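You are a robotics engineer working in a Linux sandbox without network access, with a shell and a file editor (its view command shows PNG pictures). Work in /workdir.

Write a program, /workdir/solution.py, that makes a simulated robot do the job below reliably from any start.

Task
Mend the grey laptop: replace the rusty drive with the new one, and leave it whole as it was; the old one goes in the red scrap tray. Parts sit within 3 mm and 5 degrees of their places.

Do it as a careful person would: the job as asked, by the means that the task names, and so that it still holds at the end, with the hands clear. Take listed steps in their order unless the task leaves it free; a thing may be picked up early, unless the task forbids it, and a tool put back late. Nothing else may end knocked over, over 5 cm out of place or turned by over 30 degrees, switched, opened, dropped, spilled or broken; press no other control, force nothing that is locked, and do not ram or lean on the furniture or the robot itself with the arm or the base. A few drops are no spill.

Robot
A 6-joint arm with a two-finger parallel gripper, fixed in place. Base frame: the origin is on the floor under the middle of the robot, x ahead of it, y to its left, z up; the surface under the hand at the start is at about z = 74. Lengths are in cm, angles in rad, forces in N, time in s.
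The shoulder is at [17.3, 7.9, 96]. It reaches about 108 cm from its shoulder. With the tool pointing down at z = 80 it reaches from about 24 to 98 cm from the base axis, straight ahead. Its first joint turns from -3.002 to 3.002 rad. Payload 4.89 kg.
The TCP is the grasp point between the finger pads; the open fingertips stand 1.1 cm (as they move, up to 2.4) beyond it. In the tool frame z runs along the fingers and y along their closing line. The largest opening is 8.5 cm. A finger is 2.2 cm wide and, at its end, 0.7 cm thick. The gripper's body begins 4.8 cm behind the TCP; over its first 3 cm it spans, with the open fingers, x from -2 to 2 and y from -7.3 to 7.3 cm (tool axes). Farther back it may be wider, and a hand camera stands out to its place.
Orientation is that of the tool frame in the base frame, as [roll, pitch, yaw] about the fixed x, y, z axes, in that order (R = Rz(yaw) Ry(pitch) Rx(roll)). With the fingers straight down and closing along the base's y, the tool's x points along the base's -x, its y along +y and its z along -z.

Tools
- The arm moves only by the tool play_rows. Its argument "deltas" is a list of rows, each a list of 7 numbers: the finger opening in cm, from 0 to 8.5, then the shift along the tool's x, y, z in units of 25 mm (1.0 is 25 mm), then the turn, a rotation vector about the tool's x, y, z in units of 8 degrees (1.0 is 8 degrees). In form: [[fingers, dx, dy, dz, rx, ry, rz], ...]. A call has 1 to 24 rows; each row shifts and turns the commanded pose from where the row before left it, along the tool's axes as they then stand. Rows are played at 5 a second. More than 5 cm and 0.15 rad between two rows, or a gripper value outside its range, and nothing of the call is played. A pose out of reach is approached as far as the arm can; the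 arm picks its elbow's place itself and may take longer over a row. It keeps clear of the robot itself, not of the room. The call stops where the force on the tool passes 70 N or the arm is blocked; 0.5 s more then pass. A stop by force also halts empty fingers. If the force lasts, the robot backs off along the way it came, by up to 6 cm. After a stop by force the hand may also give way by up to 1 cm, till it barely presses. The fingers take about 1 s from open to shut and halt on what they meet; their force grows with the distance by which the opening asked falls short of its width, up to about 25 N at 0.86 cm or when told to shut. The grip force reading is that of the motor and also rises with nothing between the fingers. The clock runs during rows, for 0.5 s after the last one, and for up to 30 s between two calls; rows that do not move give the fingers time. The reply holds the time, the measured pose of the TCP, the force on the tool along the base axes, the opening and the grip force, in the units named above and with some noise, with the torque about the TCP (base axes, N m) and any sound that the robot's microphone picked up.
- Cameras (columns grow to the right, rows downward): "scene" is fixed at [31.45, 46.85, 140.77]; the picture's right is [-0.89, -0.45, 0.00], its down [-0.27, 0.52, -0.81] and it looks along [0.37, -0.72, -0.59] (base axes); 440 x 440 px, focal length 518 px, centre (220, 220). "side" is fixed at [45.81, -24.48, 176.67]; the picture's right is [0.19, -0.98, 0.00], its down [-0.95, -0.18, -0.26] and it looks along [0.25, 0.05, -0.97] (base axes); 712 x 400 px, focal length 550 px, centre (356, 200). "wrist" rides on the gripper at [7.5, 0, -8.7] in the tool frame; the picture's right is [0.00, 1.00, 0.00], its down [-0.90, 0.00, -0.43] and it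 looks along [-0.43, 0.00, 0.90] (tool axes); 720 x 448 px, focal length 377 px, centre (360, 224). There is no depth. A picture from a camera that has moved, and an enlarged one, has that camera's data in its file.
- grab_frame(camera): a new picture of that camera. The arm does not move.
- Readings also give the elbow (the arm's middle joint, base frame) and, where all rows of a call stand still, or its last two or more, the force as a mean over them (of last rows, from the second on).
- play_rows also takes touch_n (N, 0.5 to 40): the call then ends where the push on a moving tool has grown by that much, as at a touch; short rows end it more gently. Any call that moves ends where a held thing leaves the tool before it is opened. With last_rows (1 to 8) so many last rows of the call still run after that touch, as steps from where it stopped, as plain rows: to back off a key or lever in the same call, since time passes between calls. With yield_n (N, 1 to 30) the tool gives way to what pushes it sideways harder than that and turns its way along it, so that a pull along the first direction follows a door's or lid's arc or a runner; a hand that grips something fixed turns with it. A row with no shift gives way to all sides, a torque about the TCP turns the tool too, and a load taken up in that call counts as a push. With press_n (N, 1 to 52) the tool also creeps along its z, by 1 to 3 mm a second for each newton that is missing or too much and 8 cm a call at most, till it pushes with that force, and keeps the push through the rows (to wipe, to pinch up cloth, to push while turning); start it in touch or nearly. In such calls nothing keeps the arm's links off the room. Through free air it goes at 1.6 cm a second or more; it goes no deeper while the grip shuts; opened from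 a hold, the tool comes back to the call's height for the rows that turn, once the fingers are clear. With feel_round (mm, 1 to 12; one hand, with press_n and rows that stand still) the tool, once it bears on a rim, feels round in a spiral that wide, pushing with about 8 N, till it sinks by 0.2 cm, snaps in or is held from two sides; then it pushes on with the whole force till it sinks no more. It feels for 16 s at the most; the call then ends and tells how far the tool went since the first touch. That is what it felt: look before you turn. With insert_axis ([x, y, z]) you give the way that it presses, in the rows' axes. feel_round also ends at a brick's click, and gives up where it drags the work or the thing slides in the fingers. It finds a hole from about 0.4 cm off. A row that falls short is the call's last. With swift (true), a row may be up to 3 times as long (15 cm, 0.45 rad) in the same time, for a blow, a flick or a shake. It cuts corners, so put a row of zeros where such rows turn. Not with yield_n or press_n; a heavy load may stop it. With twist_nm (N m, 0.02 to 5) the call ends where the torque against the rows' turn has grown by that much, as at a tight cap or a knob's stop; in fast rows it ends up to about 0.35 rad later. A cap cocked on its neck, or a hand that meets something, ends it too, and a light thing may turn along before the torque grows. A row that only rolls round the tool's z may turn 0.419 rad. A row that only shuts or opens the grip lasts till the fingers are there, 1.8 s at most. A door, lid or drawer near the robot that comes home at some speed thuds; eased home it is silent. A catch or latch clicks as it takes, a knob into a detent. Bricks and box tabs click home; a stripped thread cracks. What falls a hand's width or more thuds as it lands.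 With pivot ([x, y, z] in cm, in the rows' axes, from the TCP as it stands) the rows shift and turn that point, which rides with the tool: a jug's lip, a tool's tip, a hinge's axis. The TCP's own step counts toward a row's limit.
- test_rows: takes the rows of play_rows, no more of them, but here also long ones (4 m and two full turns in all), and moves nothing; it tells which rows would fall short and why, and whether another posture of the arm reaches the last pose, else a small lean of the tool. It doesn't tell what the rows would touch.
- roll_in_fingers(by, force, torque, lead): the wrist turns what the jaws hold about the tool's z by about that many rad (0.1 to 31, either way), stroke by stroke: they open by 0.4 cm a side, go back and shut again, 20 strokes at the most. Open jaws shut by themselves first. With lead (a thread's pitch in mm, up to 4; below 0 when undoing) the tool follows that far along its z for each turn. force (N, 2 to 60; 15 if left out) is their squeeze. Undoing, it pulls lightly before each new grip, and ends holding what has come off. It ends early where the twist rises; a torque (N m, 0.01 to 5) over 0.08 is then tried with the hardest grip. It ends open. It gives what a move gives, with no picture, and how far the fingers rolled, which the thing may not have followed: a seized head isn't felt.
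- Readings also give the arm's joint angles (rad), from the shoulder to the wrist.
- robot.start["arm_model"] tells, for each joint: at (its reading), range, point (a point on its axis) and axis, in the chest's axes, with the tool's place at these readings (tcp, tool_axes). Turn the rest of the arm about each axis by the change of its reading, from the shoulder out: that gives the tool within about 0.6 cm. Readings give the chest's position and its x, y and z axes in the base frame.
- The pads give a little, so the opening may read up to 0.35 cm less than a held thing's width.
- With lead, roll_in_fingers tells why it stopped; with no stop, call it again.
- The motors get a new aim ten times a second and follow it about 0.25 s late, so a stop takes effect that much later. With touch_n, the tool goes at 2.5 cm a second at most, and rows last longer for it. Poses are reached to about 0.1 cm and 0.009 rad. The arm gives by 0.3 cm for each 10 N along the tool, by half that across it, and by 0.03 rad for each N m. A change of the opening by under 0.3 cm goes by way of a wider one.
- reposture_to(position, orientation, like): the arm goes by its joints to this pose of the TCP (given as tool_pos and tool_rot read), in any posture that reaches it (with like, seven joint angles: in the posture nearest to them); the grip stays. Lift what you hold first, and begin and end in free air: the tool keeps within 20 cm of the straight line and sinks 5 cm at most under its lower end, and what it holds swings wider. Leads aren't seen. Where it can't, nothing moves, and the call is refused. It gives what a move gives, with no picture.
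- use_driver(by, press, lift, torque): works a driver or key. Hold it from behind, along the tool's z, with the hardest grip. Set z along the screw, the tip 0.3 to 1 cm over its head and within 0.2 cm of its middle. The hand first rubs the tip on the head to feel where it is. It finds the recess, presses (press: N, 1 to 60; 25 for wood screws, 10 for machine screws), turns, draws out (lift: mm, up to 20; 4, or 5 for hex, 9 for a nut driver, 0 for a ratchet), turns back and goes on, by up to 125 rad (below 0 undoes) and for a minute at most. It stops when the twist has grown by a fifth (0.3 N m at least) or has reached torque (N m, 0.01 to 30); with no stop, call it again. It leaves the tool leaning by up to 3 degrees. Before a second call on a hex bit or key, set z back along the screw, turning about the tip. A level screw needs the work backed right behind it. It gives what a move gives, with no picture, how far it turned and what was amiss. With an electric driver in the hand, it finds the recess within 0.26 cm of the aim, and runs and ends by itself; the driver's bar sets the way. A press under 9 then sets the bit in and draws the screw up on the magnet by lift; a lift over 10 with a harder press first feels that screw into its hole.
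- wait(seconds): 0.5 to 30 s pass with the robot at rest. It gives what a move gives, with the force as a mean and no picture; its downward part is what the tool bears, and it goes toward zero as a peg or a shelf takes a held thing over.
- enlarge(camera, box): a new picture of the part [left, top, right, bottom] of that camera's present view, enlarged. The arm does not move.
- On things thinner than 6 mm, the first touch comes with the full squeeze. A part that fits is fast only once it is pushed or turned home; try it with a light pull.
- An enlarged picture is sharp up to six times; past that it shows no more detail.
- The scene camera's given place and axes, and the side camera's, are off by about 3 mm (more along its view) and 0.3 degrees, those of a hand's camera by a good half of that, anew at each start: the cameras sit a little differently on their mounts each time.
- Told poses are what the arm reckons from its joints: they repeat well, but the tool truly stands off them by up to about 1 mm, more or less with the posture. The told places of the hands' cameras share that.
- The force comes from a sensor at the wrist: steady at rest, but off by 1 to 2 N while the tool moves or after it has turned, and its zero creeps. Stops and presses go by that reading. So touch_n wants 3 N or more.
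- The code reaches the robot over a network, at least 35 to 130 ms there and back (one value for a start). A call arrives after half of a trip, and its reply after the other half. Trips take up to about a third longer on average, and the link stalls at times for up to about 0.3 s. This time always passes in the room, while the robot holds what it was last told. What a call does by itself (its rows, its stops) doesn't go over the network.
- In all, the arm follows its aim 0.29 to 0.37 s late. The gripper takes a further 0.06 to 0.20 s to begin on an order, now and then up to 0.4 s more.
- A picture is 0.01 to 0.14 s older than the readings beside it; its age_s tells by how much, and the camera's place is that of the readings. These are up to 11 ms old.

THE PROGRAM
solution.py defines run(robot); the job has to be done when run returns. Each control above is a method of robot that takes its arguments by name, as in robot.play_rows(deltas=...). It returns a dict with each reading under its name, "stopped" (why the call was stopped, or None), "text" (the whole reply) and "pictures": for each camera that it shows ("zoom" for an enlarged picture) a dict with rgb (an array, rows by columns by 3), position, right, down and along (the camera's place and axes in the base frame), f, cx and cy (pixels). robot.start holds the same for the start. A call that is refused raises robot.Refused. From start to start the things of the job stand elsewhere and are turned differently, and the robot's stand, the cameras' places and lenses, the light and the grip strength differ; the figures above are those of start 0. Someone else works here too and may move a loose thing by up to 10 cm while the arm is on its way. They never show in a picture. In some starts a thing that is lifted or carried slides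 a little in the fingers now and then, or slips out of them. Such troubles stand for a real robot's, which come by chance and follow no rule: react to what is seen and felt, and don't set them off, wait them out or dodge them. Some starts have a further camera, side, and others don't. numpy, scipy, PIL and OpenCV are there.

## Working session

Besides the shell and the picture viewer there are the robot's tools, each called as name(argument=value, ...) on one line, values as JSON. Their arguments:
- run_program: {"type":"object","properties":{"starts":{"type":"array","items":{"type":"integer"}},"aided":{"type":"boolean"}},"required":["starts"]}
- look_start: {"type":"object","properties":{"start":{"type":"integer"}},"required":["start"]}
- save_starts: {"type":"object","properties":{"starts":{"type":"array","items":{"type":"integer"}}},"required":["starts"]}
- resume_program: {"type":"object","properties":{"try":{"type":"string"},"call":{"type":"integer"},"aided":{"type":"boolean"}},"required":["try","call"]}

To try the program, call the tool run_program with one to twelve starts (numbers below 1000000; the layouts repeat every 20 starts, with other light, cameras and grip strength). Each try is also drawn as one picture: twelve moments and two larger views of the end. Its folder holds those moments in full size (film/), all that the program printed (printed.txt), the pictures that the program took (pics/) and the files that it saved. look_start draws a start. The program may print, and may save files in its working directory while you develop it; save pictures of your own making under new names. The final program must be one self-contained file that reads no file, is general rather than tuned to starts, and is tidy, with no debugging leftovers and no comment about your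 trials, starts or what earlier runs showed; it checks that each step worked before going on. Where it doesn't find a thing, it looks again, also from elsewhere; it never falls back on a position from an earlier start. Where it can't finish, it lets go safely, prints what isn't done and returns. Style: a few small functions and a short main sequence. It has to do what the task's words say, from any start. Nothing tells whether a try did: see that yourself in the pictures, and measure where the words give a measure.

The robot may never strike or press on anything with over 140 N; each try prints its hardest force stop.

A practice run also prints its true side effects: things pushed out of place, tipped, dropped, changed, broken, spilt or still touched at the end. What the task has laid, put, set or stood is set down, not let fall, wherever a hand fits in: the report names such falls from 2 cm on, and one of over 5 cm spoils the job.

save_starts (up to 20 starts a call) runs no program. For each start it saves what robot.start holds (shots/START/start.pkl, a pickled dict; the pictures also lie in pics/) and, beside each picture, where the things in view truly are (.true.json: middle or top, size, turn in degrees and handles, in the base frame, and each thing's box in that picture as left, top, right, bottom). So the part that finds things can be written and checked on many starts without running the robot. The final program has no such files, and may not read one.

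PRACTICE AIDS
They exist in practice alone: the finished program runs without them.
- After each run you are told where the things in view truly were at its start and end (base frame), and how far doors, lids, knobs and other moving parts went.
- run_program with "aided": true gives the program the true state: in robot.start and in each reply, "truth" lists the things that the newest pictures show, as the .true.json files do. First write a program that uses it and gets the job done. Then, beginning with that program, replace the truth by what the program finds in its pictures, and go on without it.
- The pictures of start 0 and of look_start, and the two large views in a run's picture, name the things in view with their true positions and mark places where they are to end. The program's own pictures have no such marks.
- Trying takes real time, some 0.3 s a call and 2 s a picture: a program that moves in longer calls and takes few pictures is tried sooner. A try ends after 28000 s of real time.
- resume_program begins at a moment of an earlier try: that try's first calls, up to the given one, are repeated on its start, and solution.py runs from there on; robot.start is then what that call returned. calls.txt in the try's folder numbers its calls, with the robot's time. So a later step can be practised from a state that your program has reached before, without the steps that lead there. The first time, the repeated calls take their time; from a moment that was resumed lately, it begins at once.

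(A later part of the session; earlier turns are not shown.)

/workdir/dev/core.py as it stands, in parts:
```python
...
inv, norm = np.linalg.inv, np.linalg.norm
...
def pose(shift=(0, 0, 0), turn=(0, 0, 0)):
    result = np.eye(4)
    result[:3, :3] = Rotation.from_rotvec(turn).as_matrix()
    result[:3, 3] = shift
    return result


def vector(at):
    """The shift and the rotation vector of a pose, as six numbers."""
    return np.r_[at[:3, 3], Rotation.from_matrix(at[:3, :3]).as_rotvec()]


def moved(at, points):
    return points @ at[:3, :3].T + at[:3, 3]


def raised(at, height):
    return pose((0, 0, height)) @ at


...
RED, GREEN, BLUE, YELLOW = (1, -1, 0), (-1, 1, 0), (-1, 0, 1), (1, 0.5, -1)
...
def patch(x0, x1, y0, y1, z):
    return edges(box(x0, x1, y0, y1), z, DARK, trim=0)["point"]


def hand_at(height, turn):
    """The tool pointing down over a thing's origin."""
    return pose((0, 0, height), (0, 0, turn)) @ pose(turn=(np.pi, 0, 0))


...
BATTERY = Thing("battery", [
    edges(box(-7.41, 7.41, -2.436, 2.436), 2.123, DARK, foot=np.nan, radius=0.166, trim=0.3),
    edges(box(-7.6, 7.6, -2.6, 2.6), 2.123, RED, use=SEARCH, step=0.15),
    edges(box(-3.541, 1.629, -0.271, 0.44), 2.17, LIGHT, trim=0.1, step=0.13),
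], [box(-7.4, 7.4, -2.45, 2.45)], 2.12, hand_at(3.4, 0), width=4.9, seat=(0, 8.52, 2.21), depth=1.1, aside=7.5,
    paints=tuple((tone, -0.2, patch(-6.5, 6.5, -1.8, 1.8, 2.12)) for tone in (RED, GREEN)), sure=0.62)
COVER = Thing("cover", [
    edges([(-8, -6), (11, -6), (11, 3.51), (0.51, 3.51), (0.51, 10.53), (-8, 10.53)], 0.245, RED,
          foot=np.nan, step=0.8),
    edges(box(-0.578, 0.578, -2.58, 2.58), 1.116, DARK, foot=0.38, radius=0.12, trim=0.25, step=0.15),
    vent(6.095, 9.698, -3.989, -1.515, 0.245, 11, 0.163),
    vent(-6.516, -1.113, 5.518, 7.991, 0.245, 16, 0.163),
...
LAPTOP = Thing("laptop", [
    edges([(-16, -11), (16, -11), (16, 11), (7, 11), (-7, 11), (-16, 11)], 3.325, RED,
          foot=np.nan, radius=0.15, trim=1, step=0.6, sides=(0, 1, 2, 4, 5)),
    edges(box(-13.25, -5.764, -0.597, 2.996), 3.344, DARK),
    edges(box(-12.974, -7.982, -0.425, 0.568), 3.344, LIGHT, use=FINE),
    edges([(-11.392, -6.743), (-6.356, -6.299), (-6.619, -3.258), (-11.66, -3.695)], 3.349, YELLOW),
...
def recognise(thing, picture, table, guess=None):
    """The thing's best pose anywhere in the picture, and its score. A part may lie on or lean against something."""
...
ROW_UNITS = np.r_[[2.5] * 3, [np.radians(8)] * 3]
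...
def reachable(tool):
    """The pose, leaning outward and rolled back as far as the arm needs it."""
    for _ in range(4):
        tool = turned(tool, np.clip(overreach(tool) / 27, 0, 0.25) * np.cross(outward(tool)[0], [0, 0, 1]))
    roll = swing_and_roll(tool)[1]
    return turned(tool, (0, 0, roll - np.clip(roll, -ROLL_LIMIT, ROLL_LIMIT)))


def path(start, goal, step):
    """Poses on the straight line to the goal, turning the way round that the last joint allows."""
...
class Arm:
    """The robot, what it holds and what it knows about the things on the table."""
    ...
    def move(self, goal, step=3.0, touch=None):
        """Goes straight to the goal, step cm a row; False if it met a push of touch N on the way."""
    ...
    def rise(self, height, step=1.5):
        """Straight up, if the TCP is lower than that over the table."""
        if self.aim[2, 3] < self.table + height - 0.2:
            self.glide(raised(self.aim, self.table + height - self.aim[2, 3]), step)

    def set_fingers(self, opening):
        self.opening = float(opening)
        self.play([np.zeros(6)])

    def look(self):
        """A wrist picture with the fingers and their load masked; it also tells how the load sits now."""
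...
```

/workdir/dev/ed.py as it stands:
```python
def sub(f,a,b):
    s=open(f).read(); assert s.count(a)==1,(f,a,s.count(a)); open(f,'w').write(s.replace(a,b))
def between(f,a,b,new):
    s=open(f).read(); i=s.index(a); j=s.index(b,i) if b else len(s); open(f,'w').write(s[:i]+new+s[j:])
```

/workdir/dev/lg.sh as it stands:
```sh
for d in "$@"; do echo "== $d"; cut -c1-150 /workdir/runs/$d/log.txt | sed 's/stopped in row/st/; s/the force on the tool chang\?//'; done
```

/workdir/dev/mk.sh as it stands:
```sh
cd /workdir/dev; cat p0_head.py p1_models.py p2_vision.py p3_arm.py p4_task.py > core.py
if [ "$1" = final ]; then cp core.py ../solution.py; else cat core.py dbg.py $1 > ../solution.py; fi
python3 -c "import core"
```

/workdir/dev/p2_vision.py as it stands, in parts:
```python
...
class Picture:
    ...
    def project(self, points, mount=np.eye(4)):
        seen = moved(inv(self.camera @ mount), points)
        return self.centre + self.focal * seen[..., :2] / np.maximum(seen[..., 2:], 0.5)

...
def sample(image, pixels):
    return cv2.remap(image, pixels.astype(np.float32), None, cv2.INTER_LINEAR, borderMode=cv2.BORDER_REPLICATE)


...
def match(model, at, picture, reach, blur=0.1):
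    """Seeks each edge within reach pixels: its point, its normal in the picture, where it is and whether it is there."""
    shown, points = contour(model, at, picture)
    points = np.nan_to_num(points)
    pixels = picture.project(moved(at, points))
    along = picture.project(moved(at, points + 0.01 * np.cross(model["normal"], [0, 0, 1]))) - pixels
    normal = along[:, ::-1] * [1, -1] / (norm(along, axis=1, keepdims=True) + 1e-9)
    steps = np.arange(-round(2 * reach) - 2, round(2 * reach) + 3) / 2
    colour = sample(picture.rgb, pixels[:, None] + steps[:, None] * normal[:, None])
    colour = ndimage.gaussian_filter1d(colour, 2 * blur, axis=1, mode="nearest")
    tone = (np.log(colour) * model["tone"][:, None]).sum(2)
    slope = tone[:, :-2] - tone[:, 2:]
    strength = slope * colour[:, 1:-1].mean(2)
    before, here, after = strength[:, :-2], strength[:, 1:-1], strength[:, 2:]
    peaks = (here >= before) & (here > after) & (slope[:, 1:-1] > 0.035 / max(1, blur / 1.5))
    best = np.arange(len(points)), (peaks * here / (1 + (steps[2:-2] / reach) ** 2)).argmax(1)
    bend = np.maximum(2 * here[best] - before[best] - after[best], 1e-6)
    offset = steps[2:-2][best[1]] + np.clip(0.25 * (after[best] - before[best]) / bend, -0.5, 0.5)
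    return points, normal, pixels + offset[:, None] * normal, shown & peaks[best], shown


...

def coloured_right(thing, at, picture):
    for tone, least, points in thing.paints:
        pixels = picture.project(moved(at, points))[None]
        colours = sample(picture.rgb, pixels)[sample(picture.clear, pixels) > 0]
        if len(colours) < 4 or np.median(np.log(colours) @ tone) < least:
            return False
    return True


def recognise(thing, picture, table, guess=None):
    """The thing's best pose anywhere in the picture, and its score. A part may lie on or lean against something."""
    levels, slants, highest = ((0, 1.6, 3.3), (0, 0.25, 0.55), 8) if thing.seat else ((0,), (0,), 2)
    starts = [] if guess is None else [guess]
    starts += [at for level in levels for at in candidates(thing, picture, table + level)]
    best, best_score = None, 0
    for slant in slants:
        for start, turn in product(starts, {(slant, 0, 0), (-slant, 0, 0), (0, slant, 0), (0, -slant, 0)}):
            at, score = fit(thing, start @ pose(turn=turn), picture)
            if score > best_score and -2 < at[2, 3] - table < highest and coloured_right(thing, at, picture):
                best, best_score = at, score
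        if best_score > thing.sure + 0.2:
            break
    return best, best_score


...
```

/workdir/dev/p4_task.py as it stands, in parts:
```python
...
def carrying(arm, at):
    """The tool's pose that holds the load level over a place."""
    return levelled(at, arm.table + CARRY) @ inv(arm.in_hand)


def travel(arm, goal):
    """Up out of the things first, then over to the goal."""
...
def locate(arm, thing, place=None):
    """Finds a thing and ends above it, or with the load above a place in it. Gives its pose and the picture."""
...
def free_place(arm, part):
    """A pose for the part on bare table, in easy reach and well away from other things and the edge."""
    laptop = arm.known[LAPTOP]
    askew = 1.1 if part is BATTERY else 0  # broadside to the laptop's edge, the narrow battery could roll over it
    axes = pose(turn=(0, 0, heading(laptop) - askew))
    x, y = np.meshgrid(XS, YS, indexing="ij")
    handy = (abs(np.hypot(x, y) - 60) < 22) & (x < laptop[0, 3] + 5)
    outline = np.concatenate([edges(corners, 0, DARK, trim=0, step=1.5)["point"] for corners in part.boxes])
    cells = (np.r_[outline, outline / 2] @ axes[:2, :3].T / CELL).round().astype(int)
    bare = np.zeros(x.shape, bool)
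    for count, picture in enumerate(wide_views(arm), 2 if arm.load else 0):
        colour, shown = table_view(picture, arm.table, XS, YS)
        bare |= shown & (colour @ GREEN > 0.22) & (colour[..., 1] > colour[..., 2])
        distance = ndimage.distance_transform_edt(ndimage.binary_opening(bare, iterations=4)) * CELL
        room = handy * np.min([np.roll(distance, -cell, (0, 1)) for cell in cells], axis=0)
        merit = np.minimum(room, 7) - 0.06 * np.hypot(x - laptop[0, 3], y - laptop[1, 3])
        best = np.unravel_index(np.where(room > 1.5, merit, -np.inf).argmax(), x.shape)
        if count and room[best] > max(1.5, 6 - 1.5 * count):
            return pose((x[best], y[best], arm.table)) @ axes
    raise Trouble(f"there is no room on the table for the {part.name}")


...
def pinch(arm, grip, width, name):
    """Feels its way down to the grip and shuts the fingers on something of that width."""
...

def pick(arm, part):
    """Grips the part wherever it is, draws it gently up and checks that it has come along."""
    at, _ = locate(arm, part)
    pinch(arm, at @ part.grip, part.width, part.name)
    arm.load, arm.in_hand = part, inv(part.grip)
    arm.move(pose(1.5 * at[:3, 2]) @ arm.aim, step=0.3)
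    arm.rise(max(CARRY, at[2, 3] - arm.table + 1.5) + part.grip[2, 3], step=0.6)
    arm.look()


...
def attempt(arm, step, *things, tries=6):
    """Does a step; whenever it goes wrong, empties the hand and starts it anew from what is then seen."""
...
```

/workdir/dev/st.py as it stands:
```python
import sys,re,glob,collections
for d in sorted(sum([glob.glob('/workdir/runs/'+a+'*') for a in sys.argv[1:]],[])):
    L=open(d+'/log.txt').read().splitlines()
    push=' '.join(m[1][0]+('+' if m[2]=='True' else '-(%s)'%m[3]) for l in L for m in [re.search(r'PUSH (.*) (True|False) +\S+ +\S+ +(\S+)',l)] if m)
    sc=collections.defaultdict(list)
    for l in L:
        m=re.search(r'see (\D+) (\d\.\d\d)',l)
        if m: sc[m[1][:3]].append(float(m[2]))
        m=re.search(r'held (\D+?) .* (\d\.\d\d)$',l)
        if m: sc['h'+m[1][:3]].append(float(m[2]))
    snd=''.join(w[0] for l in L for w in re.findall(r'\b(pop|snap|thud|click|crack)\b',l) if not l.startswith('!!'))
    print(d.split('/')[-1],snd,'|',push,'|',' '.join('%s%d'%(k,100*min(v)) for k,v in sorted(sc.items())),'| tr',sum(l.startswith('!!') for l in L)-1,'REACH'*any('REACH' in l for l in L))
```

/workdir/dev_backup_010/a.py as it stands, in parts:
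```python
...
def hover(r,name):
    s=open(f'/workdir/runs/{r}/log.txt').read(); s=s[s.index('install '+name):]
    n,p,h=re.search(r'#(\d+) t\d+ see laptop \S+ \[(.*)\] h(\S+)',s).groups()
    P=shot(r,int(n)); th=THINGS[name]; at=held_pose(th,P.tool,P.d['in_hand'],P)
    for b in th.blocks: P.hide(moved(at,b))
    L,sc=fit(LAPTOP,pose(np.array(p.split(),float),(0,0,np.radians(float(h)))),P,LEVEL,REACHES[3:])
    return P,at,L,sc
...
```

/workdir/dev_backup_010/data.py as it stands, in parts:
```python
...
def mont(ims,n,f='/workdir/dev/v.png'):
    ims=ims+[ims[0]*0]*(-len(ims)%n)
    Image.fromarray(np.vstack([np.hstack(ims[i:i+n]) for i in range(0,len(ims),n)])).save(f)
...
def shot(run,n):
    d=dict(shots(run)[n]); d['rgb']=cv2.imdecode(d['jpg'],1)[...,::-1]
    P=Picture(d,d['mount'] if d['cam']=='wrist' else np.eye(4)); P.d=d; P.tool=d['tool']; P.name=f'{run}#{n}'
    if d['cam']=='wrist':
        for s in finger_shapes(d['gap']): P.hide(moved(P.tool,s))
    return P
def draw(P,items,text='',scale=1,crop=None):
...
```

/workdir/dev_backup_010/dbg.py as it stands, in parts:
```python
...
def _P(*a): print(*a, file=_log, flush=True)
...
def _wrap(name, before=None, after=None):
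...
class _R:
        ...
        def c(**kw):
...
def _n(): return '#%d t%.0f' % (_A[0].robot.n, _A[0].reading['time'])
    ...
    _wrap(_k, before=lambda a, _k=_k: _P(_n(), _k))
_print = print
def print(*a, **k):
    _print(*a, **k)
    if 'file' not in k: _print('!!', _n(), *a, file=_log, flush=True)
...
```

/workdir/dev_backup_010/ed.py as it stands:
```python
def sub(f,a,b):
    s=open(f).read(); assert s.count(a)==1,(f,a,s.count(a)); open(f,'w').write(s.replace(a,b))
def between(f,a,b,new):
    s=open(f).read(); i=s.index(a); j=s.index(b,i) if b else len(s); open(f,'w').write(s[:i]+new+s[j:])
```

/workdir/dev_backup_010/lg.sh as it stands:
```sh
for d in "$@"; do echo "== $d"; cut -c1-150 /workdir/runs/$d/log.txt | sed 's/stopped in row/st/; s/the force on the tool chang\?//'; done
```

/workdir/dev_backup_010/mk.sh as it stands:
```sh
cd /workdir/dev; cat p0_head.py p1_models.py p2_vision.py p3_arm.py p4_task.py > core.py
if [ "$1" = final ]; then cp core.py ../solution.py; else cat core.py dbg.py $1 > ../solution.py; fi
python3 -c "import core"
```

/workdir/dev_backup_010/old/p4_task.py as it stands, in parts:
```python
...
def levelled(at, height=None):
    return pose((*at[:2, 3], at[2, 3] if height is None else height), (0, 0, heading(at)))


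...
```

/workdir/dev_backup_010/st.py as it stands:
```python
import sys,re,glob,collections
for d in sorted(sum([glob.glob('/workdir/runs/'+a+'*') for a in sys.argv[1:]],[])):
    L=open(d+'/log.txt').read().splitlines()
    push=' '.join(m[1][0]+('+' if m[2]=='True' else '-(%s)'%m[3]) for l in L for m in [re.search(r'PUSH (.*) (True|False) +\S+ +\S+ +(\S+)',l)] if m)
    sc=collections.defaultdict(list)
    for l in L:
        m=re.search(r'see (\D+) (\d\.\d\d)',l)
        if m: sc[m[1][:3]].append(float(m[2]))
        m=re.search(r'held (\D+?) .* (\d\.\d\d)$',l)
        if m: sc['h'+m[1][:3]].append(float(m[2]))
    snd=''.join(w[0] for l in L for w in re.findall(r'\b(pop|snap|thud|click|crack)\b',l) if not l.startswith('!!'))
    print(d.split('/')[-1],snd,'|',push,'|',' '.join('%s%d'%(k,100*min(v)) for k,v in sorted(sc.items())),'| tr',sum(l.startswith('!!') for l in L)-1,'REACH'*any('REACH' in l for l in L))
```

```bash
cd /workdir/dev && python3 st.py 014; bash lg.sh 014_start103 | grep -A22 'install battery' | head -34;  for s in 102 104 107 108 109; do bash lg.sh 014_start$s | grep -B3 -A7 '!!.*Trying' | grep -v -E "free_hand|see laptop|see scrap"; echo; done; cat > t7.py <<'EOF'
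from data import *
import sys
ims=[]
for r,pat,th in (('014_start103','battery slipped',BATTERY),('014_start104','battery slipped',BATTERY),('014_start102','cover slipped',COVER),('014_start107','battery slipped',BATTERY)):
    L=open(f'/workdir/runs/{r}/log.txt').read(); L=L[L.index(pat):]; n=int(re.search(r'#(\d+) t\d+ see '+th.name,L)[1])
    P=shot(r,n); at,sc=recognise(th,P,74)
    ims.append(draw(P,[(th,at)] if at is not None else [],'%.2f'%sc))
mont(ims,2)
EOF
python3 t7.py
```

```text
014_start100 pppsss | n+ c+ b+ | bat88 cov68 hbat88 hcov73 hnew81 hrus76 lap85 new93 rus89 scr90 | tr 0 
014_start101 pppsss | n+ c+ b+ | bat82 cov69 hbat88 hcov72 hnew80 hrus77 lap85 new86 rus83 scr93 | tr 0 
014_start102 pppsss | n+ c+ b+ | bat80 cov67 hbat76 hcov71 hnew81 hrus78 lap82 new93 rus88 scr93 | tr 3 
014_start103 pppss | n+ c+ | bat83 cov71 hbat79 hcov74 hnew81 hrus73 lap90 new47 rus83 scr89 | tr 6 
014_start104 pppsss | n+ c+ b+ | bat73 cov71 hbat73 hcov76 hnew80 hrus79 lap85 new90 rus90 scr75 | tr 2 
014_start105 pppsss | n+ c+ b+ | bat88 cov67 hbat73 hcov66 hnew82 hrus77 lap66 new93 rus81 scr84 | tr 0 
014_start106 pppsss | n+ c+ b+ | bat88 cov67 hbat73 hcov73 hnew89 hrus78 lap88 new92 rus88 scr82 | tr 0 
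014_start107 pppsss | n+ c+ b+ | bat84 cov69 hbat73 hcov73 hnew83 hrus77 lap72 new90 rus86 scr80 | tr 2 
014_start108 pppsss | n+ c+ b+ | bat88 cov65 hbat73 hcov72 hnew80 hrus65 lap89 new0 rus86 scr93 | tr 2 
014_start109 pppsss | n+ c+ b+ | bat88 cov69 hbat84 hcov66 hnew82 hrus75 lap83 new88 rus83 scr93 | tr 2 
014_start110 pppsss | n+ c+ b+ | bat88 cov67 hbat73 hcov76 hnew81 hrus78 lap87 new92 rus86 scr80 | tr 0 
014_start111 pppsss | n+ c+ b+ | bat88 cov75 hbat84 hcov73 hnew83 hrus80 lap86 new84 rus83 scr78 | tr 0 
#169 t294 install battery
   #171 t296 see laptop 0.98 [ 84.68 -23.24  73.88] h-102.4 t0.1
#171 t296 pick battery
   #173 t299 see battery 0.88 [ 63.25 -17.95  73.92] h-164.9 t0.1
   #179 t312 held battery  -0.5  -1.4  -1.1   1.0  -7.6   3.0 0.88
   #180 t314 [75.36, -24.25, 82.27] F [0.2, 1.4, 0.4] gap 0.35 st 8: the held thing left the too  
!! #180 t314 Trying again, as the battery slipped out of the fingers.
#180 t314 free_hand
#182 t317 install battery
   #184 t320 see laptop 0.98 [ 84.66 -23.25  73.88] h-102.4 t0.1
#184 t320 pick battery
   #186 t323 see battery 0.83 [ 70.27 -19.7   73.96] h-108.9 t0.3
   #188 t325 see battery 0.87 [ 70.26 -19.71  73.93] h-108.9 t0.2
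   #190 t330 [70.27, -19.74, 78.9] F [-0.7, -0.1, 1.2] gap 6.95 st 11:   
!! #190 t330 Trying again, as the fingers met something on the way to the battery.
#190 t330 free_hand
#192 t333 install battery
   #195 t338 see laptop 0.98 [ 84.68 -23.25  73.88] h-102.4 t0.1
#195 t338 pick battery
   #197 t342 see battery 0.89 [ 70.26 -19.72  73.93] h-109.0 t0.2
   #199 t347 [70.31, -19.73, 78.89] F [-1.0, 0.3, 1.2] gap 6.95 st 11:   
!! #199 t347 Trying again, as the fingers met something on the way to the battery.
#199 t347 free_hand
#201 t350 install battery
   #204 t355 see laptop 0.98 [ 84.67 -23.28  73.86] h-102.4 t0.1
#204 t355 pick battery
   #206 t359 see battery 0.91 [ 70.25 -19.72  73.95] h-108.9 t0.2
   #208 t363 [70.27, -19.76, 78.93] F [-0.7, 0.8, 2.1] gap 6.95 st 11:   
!! #208 t363 Trying again, as the fingers met something on the way to the battery.
#208 t363 free_hand
#210 t366 install battery
   #213 t371 see laptop 0.98 [ 84.69 -23.25  73.88] h-102.4 t0.1
#213 t371 pick battery
   #215 t375 see battery 0.87 [ 70.26 -19.71  73.93] h-109.0 t0.2
#97 t168 pick cover
   #99 t172 see cover 0.94 [ 49.72 -59.62  74.07] h-93.2 t0.2
   #104 t184 [49.76, -59.57, 81.76] F [-0.7, -0.4, -1.0] gap 0.0 st 8: the held thing left the too  
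!! #104 t184 Trying again, as the cover slipped out of the fingers.
#106 t187 install cover
#108 t191 pick cover
   #110 t194 see cover 0.95 [ 49.61 -59.2   74.07] h-93.0 t0.1
   #112 t196 see cover 0.94 [ 49.62 -59.21  74.04] h-92.9 t0.1
!! #115 t203 Trying again, as the fingers missed the cover.
#117 t206 install cover
#120 t211 pick cover
   #122 t215 see cover 0.91 [ 53.34 -55.63  74.06] h-92.7 t0.1
   #124 t217 see cover 0.94 [ 53.33 -55.64  74.06] h-92.7 t0.1
!! #128 t226 Trying again, as the cover slipped out of the fingers.
#130 t230 install cover
#133 t234 pick cover
   #135 t238 see cover 0.95 [ 53.35 -55.55  74.07] h-92.9 t0.1
   #137 t240 see cover 0.94 [ 53.35 -55.56  74.06] h-92.9 t0.2
   #143 t251 held cover  -0.9  -0.1  -0.6  -3.2   4.7   2.1 0.92

#125 t215 pick battery
   #127 t218 see battery 0.88 [ 53.98 -49.2   73.99] h-161.8 t0.4
   #131 t228 [53.99, -49.24, 79.08] F [-0.5, -0.2, -0.3] gap 0.28 st 8: the held thing left the too  
!! #131 t228 Trying again, as the battery slipped out of the fingers.
#133 t231 install battery
#136 t235 pick battery
   #138 t238 see battery 0.92 [ 54.03 -49.31  74.02] h-162.4 t0.2
   #140 t240 see battery 0.88 [ 54.03 -49.32  73.97] h-162.4 t0.5
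!! #143 t247 Trying again, as the fingers missed the battery.
#145 t250 install battery
#148 t255 pick battery
   #150 t258 see battery 0.73 [ 54.1  -57.46  73.85] h-159.6 t1.3
   #152 t261 see battery 0.92 [ 53.99 -57.37  73.98] h-160.0 t0.4
   #158 t273 held battery   0.0   1.1  -1.1   2.1  -4.6   1.7 0.73

#70 t126 pick new drive
   #72 t131 see new drive 0.93 [ 61.92 -33.63  73.91] h142.7 t0.7
   #77 t143 [61.93, -33.65, 82.17] F [-0.1, 0.0, -0.6] gap 0.0 st 8: the held thing left the too  
!! #77 t143 Trying again, as the new drive slipped out of the fingers.
#79 t146 install new drive
#81 t151 pick new drive
   #83 t156 see new drive 0.95 [ 61.92 -33.42  73.9 ] h143.5 t0.6
   #85 t158 see new drive 0.90 [ 61.95 -33.41  73.9 ] h143.7 t0.6
   #91 t170 held new drive  -0.5  -0.2  -0.6  10.9   1.0  -0.2 0.83
--
   #140 t249 see battery 0.88 [41.99 10.65 73.92] h-151.0 t0.5
   #146 t261 held battery   0.1   0.4  -0.6  -2.7 -11.0  -1.0 0.73
   #147 t264 [60.25, -4.8, 82.32] F [1.2, 0.3, 0.1] gap 0.0 st 12: the held thing left the to  
!! #147 t264 Trying again, as the battery slipped out of the fingers.
#149 t267 install battery
#151 t270 pick battery
   #153 t273 see battery 0.84 [58.54 -3.25 77.06] h-117.7 t1.4
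   #155 t275 see battery 0.88 [58.58 -3.39 77.25] h-117.4 t0.3
   #160 t285 held battery  -0.2   0.9  -0.8  -1.7  -6.0   0.9 0.73

   #57 t103 [49.18, -25.7, 80.02] F [0.1, -0.1, -1.1] gap 1.0 None pop 
   #59 t105 held rusty drive  -1.1  -0.2  -0.5   8.1   1.5  -1.5 0.73
   #60 t108 [55.05, -13.86, 82.27] F [-0.1, 0.6, -0.7] gap 0.0 st 8: the held thing left the too  
!! #60 t108 Trying again, as the rusty drive slipped out of the fingers.
#62 t111 scrap rusty drive
#64 t113 pick rusty drive
   #66 t116 see rusty drive 0.89 [ 50.47 -22.81  75.73] h-110.6 t6.8
   #68 t118 see rusty drive 0.92 [ 50.52 -22.84  75.67] h-110.6 t6.9
   #74 t130 held rusty drive  -0.7  -0.4  -0.5 -13.1  -6.6   0.9 0.65
--
   #90 t158 see new drive 0.93 [ 54.11 -46.8   73.94] h100.9 t0.3
   #96 t170 held new drive   0.6   0.1  -0.2  12.4   3.2  -0.9 0.83
   #97 t174 [50.45, -30.6, 82.28] F [0.9, 0.5, -1.5] gap 0.0 st 17: the held thing left the to  
!! #97 t174 Trying again, as the new drive slipped out of the fingers.
#99 t177 install new drive
#101 t179 pick new drive
   #103 t181 see new drive 0.00 None
   #105 t186 see new drive 0.90 [ 52.02 -36.02  76.43] h167.6 t33.0
   #107 t193 see new drive 0.75 [ 52.02 -36.    76.36] h167.6 t33.2

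   #38 t70 [65.48, -14.88, 81.42] F [1.0, -0.3, -0.9] gap 1.2 None pop 
   #40 t72 held cover   0.8   0.9  -0.7   1.6  -2.8   0.3 0.68
   #41 t75 [54.83, -46.29, 81.92] F [1.2, 1.2, 0.8] gap 0.0 st 16: the held thing left the to  
!! #41 t75 Trying again, as the cover slipped out of the fingers.
#43 t78 take_off cover
   free [52.1  32.4  73.97] h-106.3 t0.0
#46 t83 pick cover
   #48 t87 see cover 0.92 [ 55.21 -45.99  74.83] h-104.8 t8.2
   #50 t89 see cover 0.93 [ 55.21 -46.    74.84] h-104.8 t8.2
   #56 t100 held cover   0.6  -0.5  -0.2  -3.9   0.5   1.0 0.90
   #60 t110 held cover   1.3  -0.4  -0.8  -4.1   1.5   1.3 0.90
!! #61 t113 Trying again, as the cover slipped out of the fingers.
#63 t116 take_off cover
   free [ 52.1  -54.75  73.97] h-106.3 t0.0
#69 t126 pick cover
   #71 t131 see cover 0.95 [52.19 32.45 74.  ] h-106.6 t0.1
   #73 t133 see cover 0.94 [52.21 32.46 73.98] h-106.6 t0.1
   #79 t145 held cover   0.9  -0.1  -0.6  -3.1  -4.7   1.0 0.90
```

View /workdir/dev/v.png

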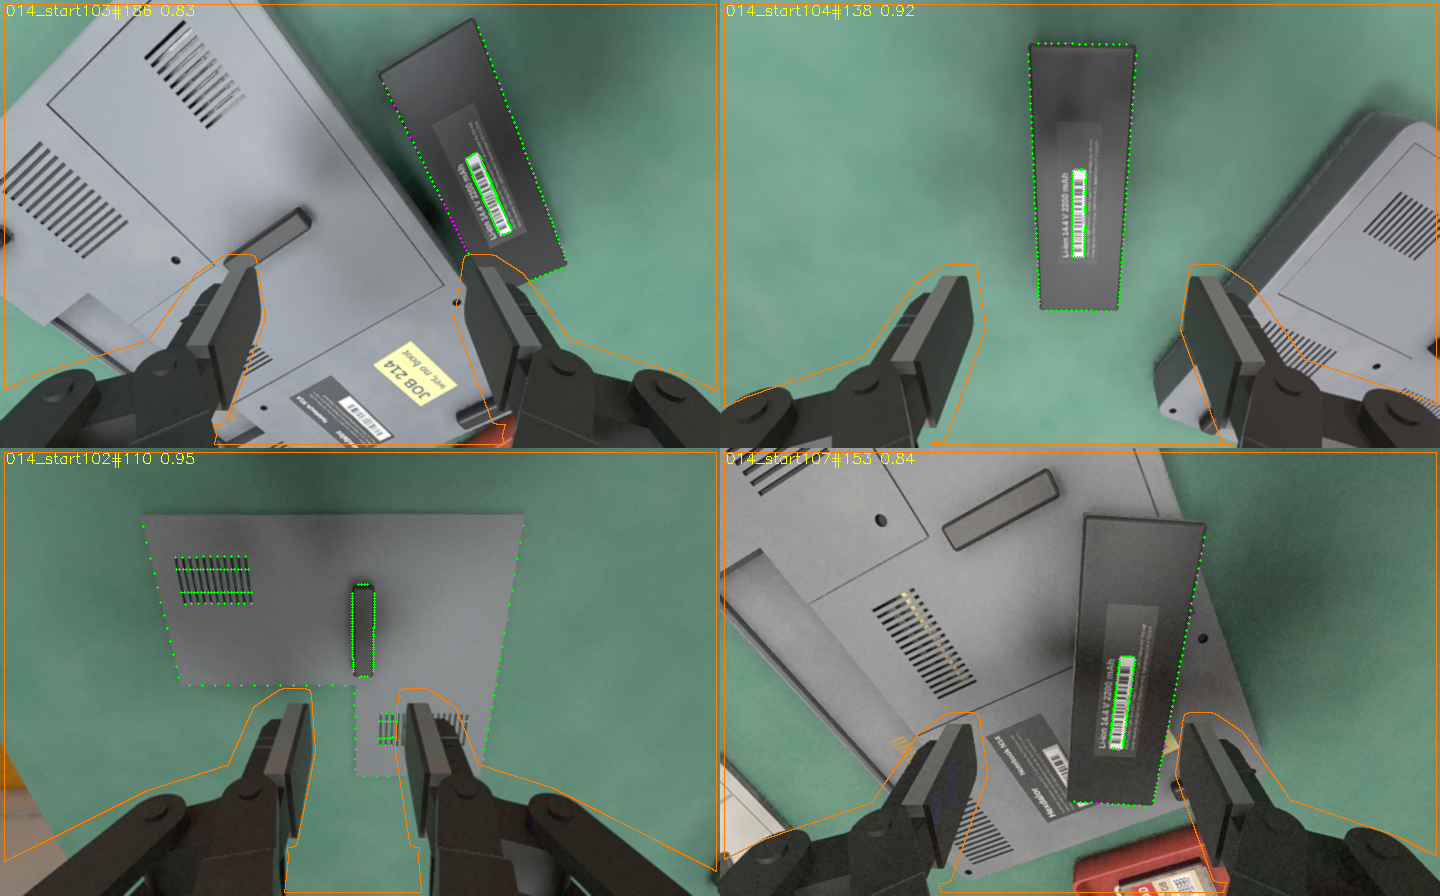

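```bash
cd /workdir/dev && cat > e14.py <<'EOF'
from ed import *
between('p2_vision.py','def coloured_right','def recognise','''def colours_at(points, picture):
    """The log colours at those of the points that the picture shows."""
    pixels = picture.project(points)[None]
    return np.log(sample(picture.rgb, pixels))[sample(picture.clear, pixels) > 0]


def is_bare(colour):
    """Whether a log colour is that of the green table top."""
    return (colour @ GREEN > 0.22) & (colour[..., 1] > colour[..., 2])


def coloured_right(thing, at, picture):
    for tone, least, points in thing.paints:
        colours = colours_at(moved(at, points), picture)
        if len(colours) < 4 or np.median(colours @ tone) < least:
            return False
    return True


''')
sub('p2_vision.py','"""Seeks each edge within reach pixels: its point, its normal in the picture, where it is and whether it is there."""','"""Seeks each edge within reach pixels: its point, its normal and place in the picture, whether found and shown."""')
sub('p4_task.py','shown & (colour @ GREEN > 0.22) & (colour[..., 1] > colour[..., 2])','shown & is_bare(colour)')
sub('p4_task.py','''def pick(arm, part):
    """Grips the part wherever it is, draws it gently up and checks that it has come along."""
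    at, _ = locate(arm, part)
''','''def drag_clear(arm, at, picture):
    """Draws the battery aside under the shut fingers if it lies too close to something for a grip; True if so."""
    beside = [colours_at(moved(at, patch(-2, 2, 3.3, 5, 0) * (1, side, 1)), picture) for side in (1, -1)]
    left, right = ((~is_bare(colours)).sum() for colours in beside)
    if at[2, 3] > arm.table + 0.6 or max(left, right) < 8:
        return False
    arm.set_fingers(0)
    arm.move(at @ BATTERY.grip, step=0.35, touch=5)
    arm.move(raised(arm.aim, -0.35), step=0.2)
    arm.move(pose(np.copysign(3, right - left) * levelled(at)[:3, 1]) @ arm.aim, step=0.3)
    return True


def pick(arm, part):
    """Grips the part wherever it is, draws it gently up and checks that it has come along."""
    at, picture = locate(arm, part)
    if part is BATTERY and drag_clear(arm, at, picture):
        at, _ = locate(arm, part)
''')
sub('dbg.py',"_print = print","_wrap('drag_clear', after=lambda r, a, *b: r and _P('  ', _n(), 'DRAGGED'))\n_print = print")
EOF
python3 e14.py && cat > res.py <<'EOF'


def _run(robot):
    arm = Arm(robot)
    attempt(arm, survey)
    arm.known[BATTERY] = pose((72, -21, 76), (0, 0, -2.3))
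    attempt(arm, install, BATTERY)
    arm.rise(20)
EOF
bash mk.sh res.py; python3 - <<'EOF'
from data import *
import glob
class A: table=74
for d in sorted(glob.glob('/workdir/runs/01[134]*')):
    r=d.split('/')[-1]; out=[]
    for n,p,h,t in re.findall(r'#(\d+) t\d+ see battery \S+ \[(.*)\] h(\S+) t(\S+)',open(d+'/log.txt').read()):
        at=pose(np.array(p.split(),float),(0,0,np.radians(float(h))))
        if at[2,3]>74.6: continue
        P=shot(r,int(n))
        beside = [colours_at(moved(at, patch(-2, 2, 3.3, 5, 0) * (1, side, 1)), P) for side in (1, -1)]
        out.append(['%d/%d %.2f'%((~is_bare(c)).sum(),len(c),(c@GREEN).min() if len(c) else 0) for c in beside])
    print(r,out[:3])
EOF
```

```text
011_start37 [['0/38 0.41', '0/38 0.39']]
011_start39 [['0/38 0.39', '0/38 0.38'], ['0/38 0.41', '0/13 0.30'], ['0/38 0.39', '0/38 0.39']]
011_start40 [['0/38 0.39', '0/38 0.38']]
011_start42 [['0/38 0.35', '0/38 0.35']]
011_start43 [['0/38 0.29', '0/38 0.31']]
011_start46 [['0/38 0.30', '0/38 0.27']]
011_start48 [['0/38 0.35', '0/38 0.34']]
011_start49 [['0/38 0.32', '0/38 0.29']]
011_start53 [['0/38 0.39', '0/38 0.38']]
011_start56 [['0/38 0.38', '0/38 0.36']]
011_start58 [['0/38 0.32', '0/38 0.34']]
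011_start71 [['0/38 0.38', '0/38 0.35']]
013_start0 [['30/38 0.01', '0/38 0.35'], ['23/38 0.00', '0/38 0.33'], ['23/38 0.01', '0/38 0.31']]
013_start1 []
013_start10 []
013_start12 []
013_start13 []
013_start14 []
013_start15 []
013_start4 []
013_start5 []
013_start6 []
013_start7 []
013_start9 []
014_start100 [['0/38 0.31', '0/38 0.35']]
014_start101 [['0/38 0.31', '0/38 0.32']]
014_start102 [['0/38 0.34', '0/38 0.33']]
014_start103 [['0/38 0.33', '0/38 0.36'], ['26/38 0.02', '0/38 0.40'], ['22/38 0.03', '0/38 0.39']]
014_start104 [['0/38 0.31', '0/38 0.32'], ['0/38 0.30', '0/38 0.33'], ['0/38 0.31', '0/38 0.33']]
014_start105 [['0/38 0.30', '0/38 0.31']]
014_start106 [['0/38 0.35', '0/38 0.36']]
014_start107 [['0/38 0.28', '0/38 0.31']]
014_start108 [['0/38 0.35', '0/38 0.37']]
014_start109 [['0/38 0.34', '0/38 0.35']]
014_start110 [['0/38 0.33', '0/38 0.35']]
014_start111 [['0/38 0.40', '0/38 0.40']]
```

resume_program(try="014_start103", call=184)

```text
start 103: the program crashed; ended at 521 s after 106 calls; force stops 0; side effects: gl laptop is still touched; picture: runs/015_start103/film.png
truly, at the start (base frame, cm): grey laptop middle [87.3, -24.1, 76.1], turned -102.0 degrees; new drive middle [60.0, -40.9, 74.9], turned 59.0 degrees; grey bay cover middle [84.3, -29.1, 77.6], turned -102.0 degrees; slim battery middle [95.5, -25.8, 77.3], turned -102.0 degrees; rusty drive middle [80.2, -31.6, 76.1], turned -102.0 degrees; scrap top [82.3, 6.0, 74.4], turned -90.0 degrees; red scrap tray middle [82.3, 6.0, 75.1], turned -90.0 degrees
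truly, at the end (base frame, cm): grey laptop middle [84.8, -23.5, 76.1], turned -102.0 degrees; new drive middle [77.7, -30.9, 76.1], turned -102.0 degrees; grey bay cover middle [81.9, -28.5, 77.6], turned -103.0 degrees; slim battery middle [70.4, -19.9, 75.1], turned -109.0 degrees; rusty drive middle [82.5, 6.0, 75.3], turned -90.0 degrees; scrap top [82.3, 6.0, 74.4], turned -90.0 degrees; small memory module middle [88.9, -24.6, 75.6], turned -102.0 degrees; red scrap tray middle [82.3, 6.0, 75.1], turned -90.0 degrees
Trying again, as the fingers met something on the way to the battery.
Trying again, as the fingers met something on the way to the battery.
Trying again, as the fingers met something on the way to the battery.
Trying again, as the fingers met something on the way to the battery.
Trying again, as the fingers met something on the way to the battery.
Traceback (most recent call last):
  File "solution.py", line 875, in run
    try: _run(robot)
         ~~~~^^^^^^^
  File "solution.py", line 883, in _run
    attempt(arm, install, BATTERY)
    ~~~~~~~^^^^^^^^^^^^^^^^^^^^^^^
  File "solution.py", line 794, in attempt
    return step(arm, *things)
  File "solution.py", line 835, in w
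    r = fn(*a, **k)
  File "solution.py", line 778, in install
    pick(arm, part)
    ~~~~^^^^^^^^^^^
  File "solution.py", line 835, in w
    r = fn(*a, **k)
  File "solution.py", line 653, in pick
    pinch(arm, at @ part.grip, part.width, part.name)
    ~~~~~^^^^^^^^^^^^^^^^^^^^^^^^^^^^^^^^^^^^^^^^^^^^
  File "solution.py", line 629, in pinch
    raise Trouble(f"the fingers met something on the way to the {name}")
<run_path>.Trouble: the fingers met something on the way to the battery
```

```bash
cd /workdir/dev && bash lg.sh 015_start103 | sed -n 6,36p
```

```text
   #5 t326 see laptop 0.98 [ 84.61 -23.14  73.91] h-102.4 t0.2
   #6 t329 [81.26, -19.56, 89.98] F [-0.7, -6.4, -6.2] gap 8.51 None  
mount  -0.6   0.8   0.1  -1.2  -1.8   3.0 laptop [ 84.7  -23.26  73.95] h-102.6 t0.0
#11 t336 install battery
   #13 t340 see laptop 0.98 [ 84.7  -23.26  73.93] h-102.6 t0.1
#13 t340 pick battery
   #15 t343 see battery 0.81 [ 70.28 -19.69  73.97] h-109.2 t1.0
   #17 t347 see battery 0.90 [ 70.22 -19.72  74.  ] h-109.1 t0.5
   #19 t353 [70.29, -19.69, 78.49] F [-0.1, 0.3, 1.0] gap 0.0 st 17:   
   #21 t358 [67.51, -18.74, 78.58] F [-1.9, -0.1, 9.7] gap 0.0 None  
   #21 t358 DRAGGED
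   #24 t361 see battery 0.86 [ 70.29 -19.7   74.  ] h-109.2 t0.2
   #26 t366 [70.35, -19.73, 78.92] F [-1.0, 0.2, 1.1] gap 6.93 st 11:   
!! #26 t366 Trying again, as the fingers met something on the way to the battery.
#26 t366 free_hand
#28 t369 install battery
   #30 t374 [80.76, -22.39, 93.9] F [-1.5, -5.2, -6.1] gap 8.51 None  
   #31 t374 see laptop 0.98 [ 84.69 -23.25  73.95] h-102.6 t0.1
#31 t374 pick battery
   #33 t378 see battery 0.86 [ 70.27 -19.73  74.  ] h-109.2 t0.6
   #35 t384 [70.23, -19.69, 78.5] F [-0.6, 0.2, 0.8] gap 0.0 st 17:   
   #37 t389 DRAGGED
   #40 t392 see battery 0.86 [ 70.32 -19.75  74.01] h-109.1 t0.4
   #42 t396 [70.39, -19.77, 78.91] F [-0.8, -0.3, 1.3] gap 6.89 st 11:   
!! #42 t396 Trying again, as the fingers met something on the way to the battery.
#42 t396 free_hand
#44 t400 install battery
   #47 t404 see laptop 0.98 [ 84.68 -23.26  73.95] h-102.6 t0.1
#47 t404 pick battery
   #49 t408 see battery 0.86 [ 70.29 -19.7   73.97] h-109.1 t0.2
   #51 t415 [70.28, -19.73, 78.51] F [0.9, 0.6, 0.7] gap 0.0 st 17:   
```

```bash
cd /workdir/dev && cat > e15.py <<'EOF'
from ed import *
between('p4_task.py','def drag_clear','def pick','''def nudge_clear(arm, at, picture):
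    """Pushes the battery by one end away from whatever leaves no room for a finger beside it; True if it had to."""
    middle = levelled(at @ pose((0, 0, 1)), arm.table)
    beside = [colours_at(moved(middle, patch(-2, 2, y, y + 1.7, 0)), picture) for y in (3.3, -5)]
    left, right = ((~is_bare(colours)).sum() for colours in beside)
    if at[2, 3] > arm.table + 1.9 or abs(left - right) < 6:
        return False
    for end in (-1, 1):
        start, stop = (middle @ pose((x * end, np.copysign(y, right - left), 0)) @ hand_at(3.2, 0)
                       for x, y in ((9.2, 0), (2.5, 4.3)))
        arm.opening = 0.0
        travel(arm, raised(start, 5))
        if arm.move(start, step=0.35, touch=6):
            arm.move(stop, step=0.4, touch=12)
            break
    return True


''')
sub('p4_task.py','and drag_clear(','and nudge_clear(')
sub('dbg.py',"'drag_clear'","'nudge_clear'")
EOF
python3 e15.py && bash mk.sh res.py
```

```text
(no output)
```

resume_program(try="014_start103", call=184)

```text
start 103: the program ran to its end; ended at 583 s after 135 calls; force stops 0; side effects: none; picture: runs/016_start103/film.png
truly, at the start (base frame, cm): grey laptop middle [87.3, -24.1, 76.1], turned -102.0 degrees; new drive middle [60.0, -40.9, 74.9], turned 59.0 degrees; grey bay cover middle [84.3, -29.1, 77.6], turned -102.0 degrees; slim battery middle [95.5, -25.8, 77.3], turned -102.0 degrees; rusty drive middle [80.2, -31.6, 76.1], turned -102.0 degrees; scrap top [82.3, 6.0, 74.4], turned -90.0 degrees; red scrap tray middle [82.3, 6.0, 75.1], turned -90.0 degrees
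truly, at the end (base frame, cm): grey laptop middle [84.9, -23.5, 76.1], turned -102.0 degrees; grey bay cover middle [81.9, -28.5, 77.6], turned -103.0 degrees; slim battery middle [93.1, -25.3, 77.3], turned -102.0 degrees; rusty drive middle [82.5, 6.0, 75.3], turned -90.0 degrees; scrap top [82.3, 6.0, 74.4], turned -90.0 degrees; small memory module middle [89.0, -24.6, 75.6], turned -102.0 degrees; small memory module middle [85.6, -23.9, 75.6], turned -102.0 degrees; leaflet middle [119.3, -8.9, 87.3], turned -93.0 degrees; red scrap tray middle [82.3, 6.0, 75.1], turned -90.0 degrees
Trying again, as the fingers met something on the way to the battery.
Trying again, as the fingers met something on the way to the battery.
Trying again, as the fingers met something on the way to the battery.
```

```bash
cd /workdir/dev && bash lg.sh 016_start103 | sed -n 8,40p
```

```text
mount  -0.7   1.0  -0.2  -0.7  -1.2  -0.4 laptop [ 84.69 -23.25  73.97] h-102.4 t0.0
#11 t337 install battery
   #13 t340 see laptop 0.98 [ 84.66 -23.26  73.97] h-102.4 t0.1
#13 t340 pick battery
   #15 t344 see battery 0.81 [ 70.28 -19.68  74.  ] h-109.0 t1.0
   #17 t347 see battery 0.88 [ 70.25 -19.71  74.01] h-109.0 t0.1
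   #20 t359 DRAGGED
   #23 t362 see battery 0.88 [ 68.27 -24.9   74.03] h-96.9 t0.2
   #25 t365 see battery 0.92 [ 68.3  -24.91  74.03] h-97.0 t0.3
   #27 t370 [68.23, -24.92, 77.82] F [-0.6, 0.2, -0.9] gap 6.89 st 13:   
!! #27 t370 Trying again, as the fingers met something on the way to the battery.
#27 t370 free_hand
#29 t373 install battery
   #31 t378 [80.79, -22.33, 94.0] F [-0.8, -5.7, -6.5] gap 8.4 None  
   #32 t378 see laptop 0.98 [ 84.71 -23.25  73.95] h-102.4 t0.1
#32 t378 pick battery
   #34 t382 see battery 0.92 [ 68.32 -24.92  74.02] h-97.0 t0.1
   #37 t394 DRAGGED
   #40 t398 see battery 0.88 [ 67.61 -30.48  74.03] h-86.1 t0.7
   #42 t400 see battery 0.92 [ 67.59 -30.44  74.04] h-86.1 t0.5
   #44 t404 [67.67, -30.46, 78.82] F [-1.3, 0.9, 0.6] gap 6.89 st 11:   
!! #44 t404 Trying again, as the fingers met something on the way to the battery.
#44 t404 free_hand
#46 t407 install battery
   #48 t413 [80.81, -22.47, 94.01] F [-1.5, -6.2, -7.0] gap 8.4 None  
   #49 t413 see laptop 0.98 [ 84.69 -23.28  73.99] h-102.4 t0.1
#49 t413 pick battery
   #51 t417 see battery 0.92 [ 67.6  -30.44  74.03] h-86.1 t0.6
   #54 t429 DRAGGED
   #57 t433 see battery 0.88 [ 67.65 -35.9   74.02] h-74.5 t0.5
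   #59 t435 see battery 0.92 [ 67.64 -35.85  73.98] h-74.5 t0.4
   #61 t440 [67.67, -35.8, 78.95] F [-0.8, -0.9, 1.9] gap 6.95 st 11:   
!! #61 t440 Trying again, as the fingers met something on the way to the battery.
```

```bash
cd /workdir/dev && cat > e16.py <<'EOF'
from ed import *
between('p4_task.py','def nudge_clear','    pinch(arm, at @ part.grip','''def nudge_clear(arm, at, picture, end):
    """Pushes the battery by one end away from whatever leaves no room for a finger beside it; True if it had to."""
    middle = levelled(at @ pose((0, 0, 1)), arm.table)
    beside = [colours_at(moved(middle, patch(-2, 2, y - 1, y + 1, 0)), picture) for y in (4.3, -4.3)]
    left, right = ((~is_bare(colours)).sum() for colours in beside)
    if at[2, 3] > arm.table + 1.9 or abs(left - right) < 6:
        return False
    start, stop = (middle @ pose((x * end, np.copysign(y, right - left), 0)) @ hand_at(3.2, 0)
                   for x, y in ((9.2, 0), (2.5, 4.3)))
    arm.opening = 0.0
    travel(arm, raised(start, 5))
    if arm.move(start, step=0.35, touch=6):
        arm.move(stop, step=0.4, touch=8)
    return True


def pick(arm, part):
    """Grips the part wherever it is, draws it gently up and checks that it has come along."""
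    at, picture = locate(arm, part)
    for end in (-1, 1, -1, 1):
        if part is BATTERY and nudge_clear(arm, at, picture, end):
            at, picture = locate(arm, part)
''')
EOF
python3 e16.py; cat > inj2.py <<'EOF'


def _drop(arm, goal, rng):
    """carry toward the goal and open the fingers near the laptop's edge"""
    L = arm.known[LAPTOP]; part = arm.load
    poses = path(arm.aim, reachable(goal), 2.5)
    rows = [vector(inv(a) @ b) / ROW_UNITS for a, b in zip(poses, poses[1:])]
    d = np.array([(abs((inv(L) @ p)[:2, 3]) - (16, 11)).max() for p in poses])
    k = int(np.clip(np.argmin(abs(d - rng.uniform(-1, 4))) - 2, 0, len(rows) - 1))
    R = [[0.0 if i < k else 8.5, *map(float, r)] for i, r in enumerate(rows[:k + 5])][-24:]
    arm.reading = arm.robot.play_rows(deltas=R); arm.aim = arm.tool; arm.opening = 8.5
    arm.load = None; arm.known[part] = levelled(poses[min(k + 2, len(rows))] @ arm.in_hand, arm.table + 3)
    arm.rise(14); arm.look()
    print('dropped', (inv(L) @ arm.known[part])[:2, 3].round(1))

def _run(robot):
    arm = Arm(robot); part = _PART
    rng = np.random.default_rng(int(np.asarray(robot.start['pictures']['scene']['rgb']).sum()))
    attempt(arm, survey)
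    place = free_place(arm, part)
    try:
        attempt(arm, pick, part, tries=3)
        for i in range(6):
            a, b = arm.known[LAPTOP] @ pose(part.seat) @ pose((part.aside * (i % 2 == 0), 0, 0)), place
            if i % 2 == 0: a, b = b, a
            try:
                travel(arm, carrying(arm, a))
                _drop(arm, carrying(arm, b), rng)
            except Trouble as t: print('(', t, ')')
            attempt(arm, pick, part, tries=3)
    except Trouble as t:
        print('FAILED', t)
    attempt(arm, free_hand); arm.rise(20)
_PART = BATTERY
EOF
bash mk.sh inj2.py
```

```text
(no output)
```

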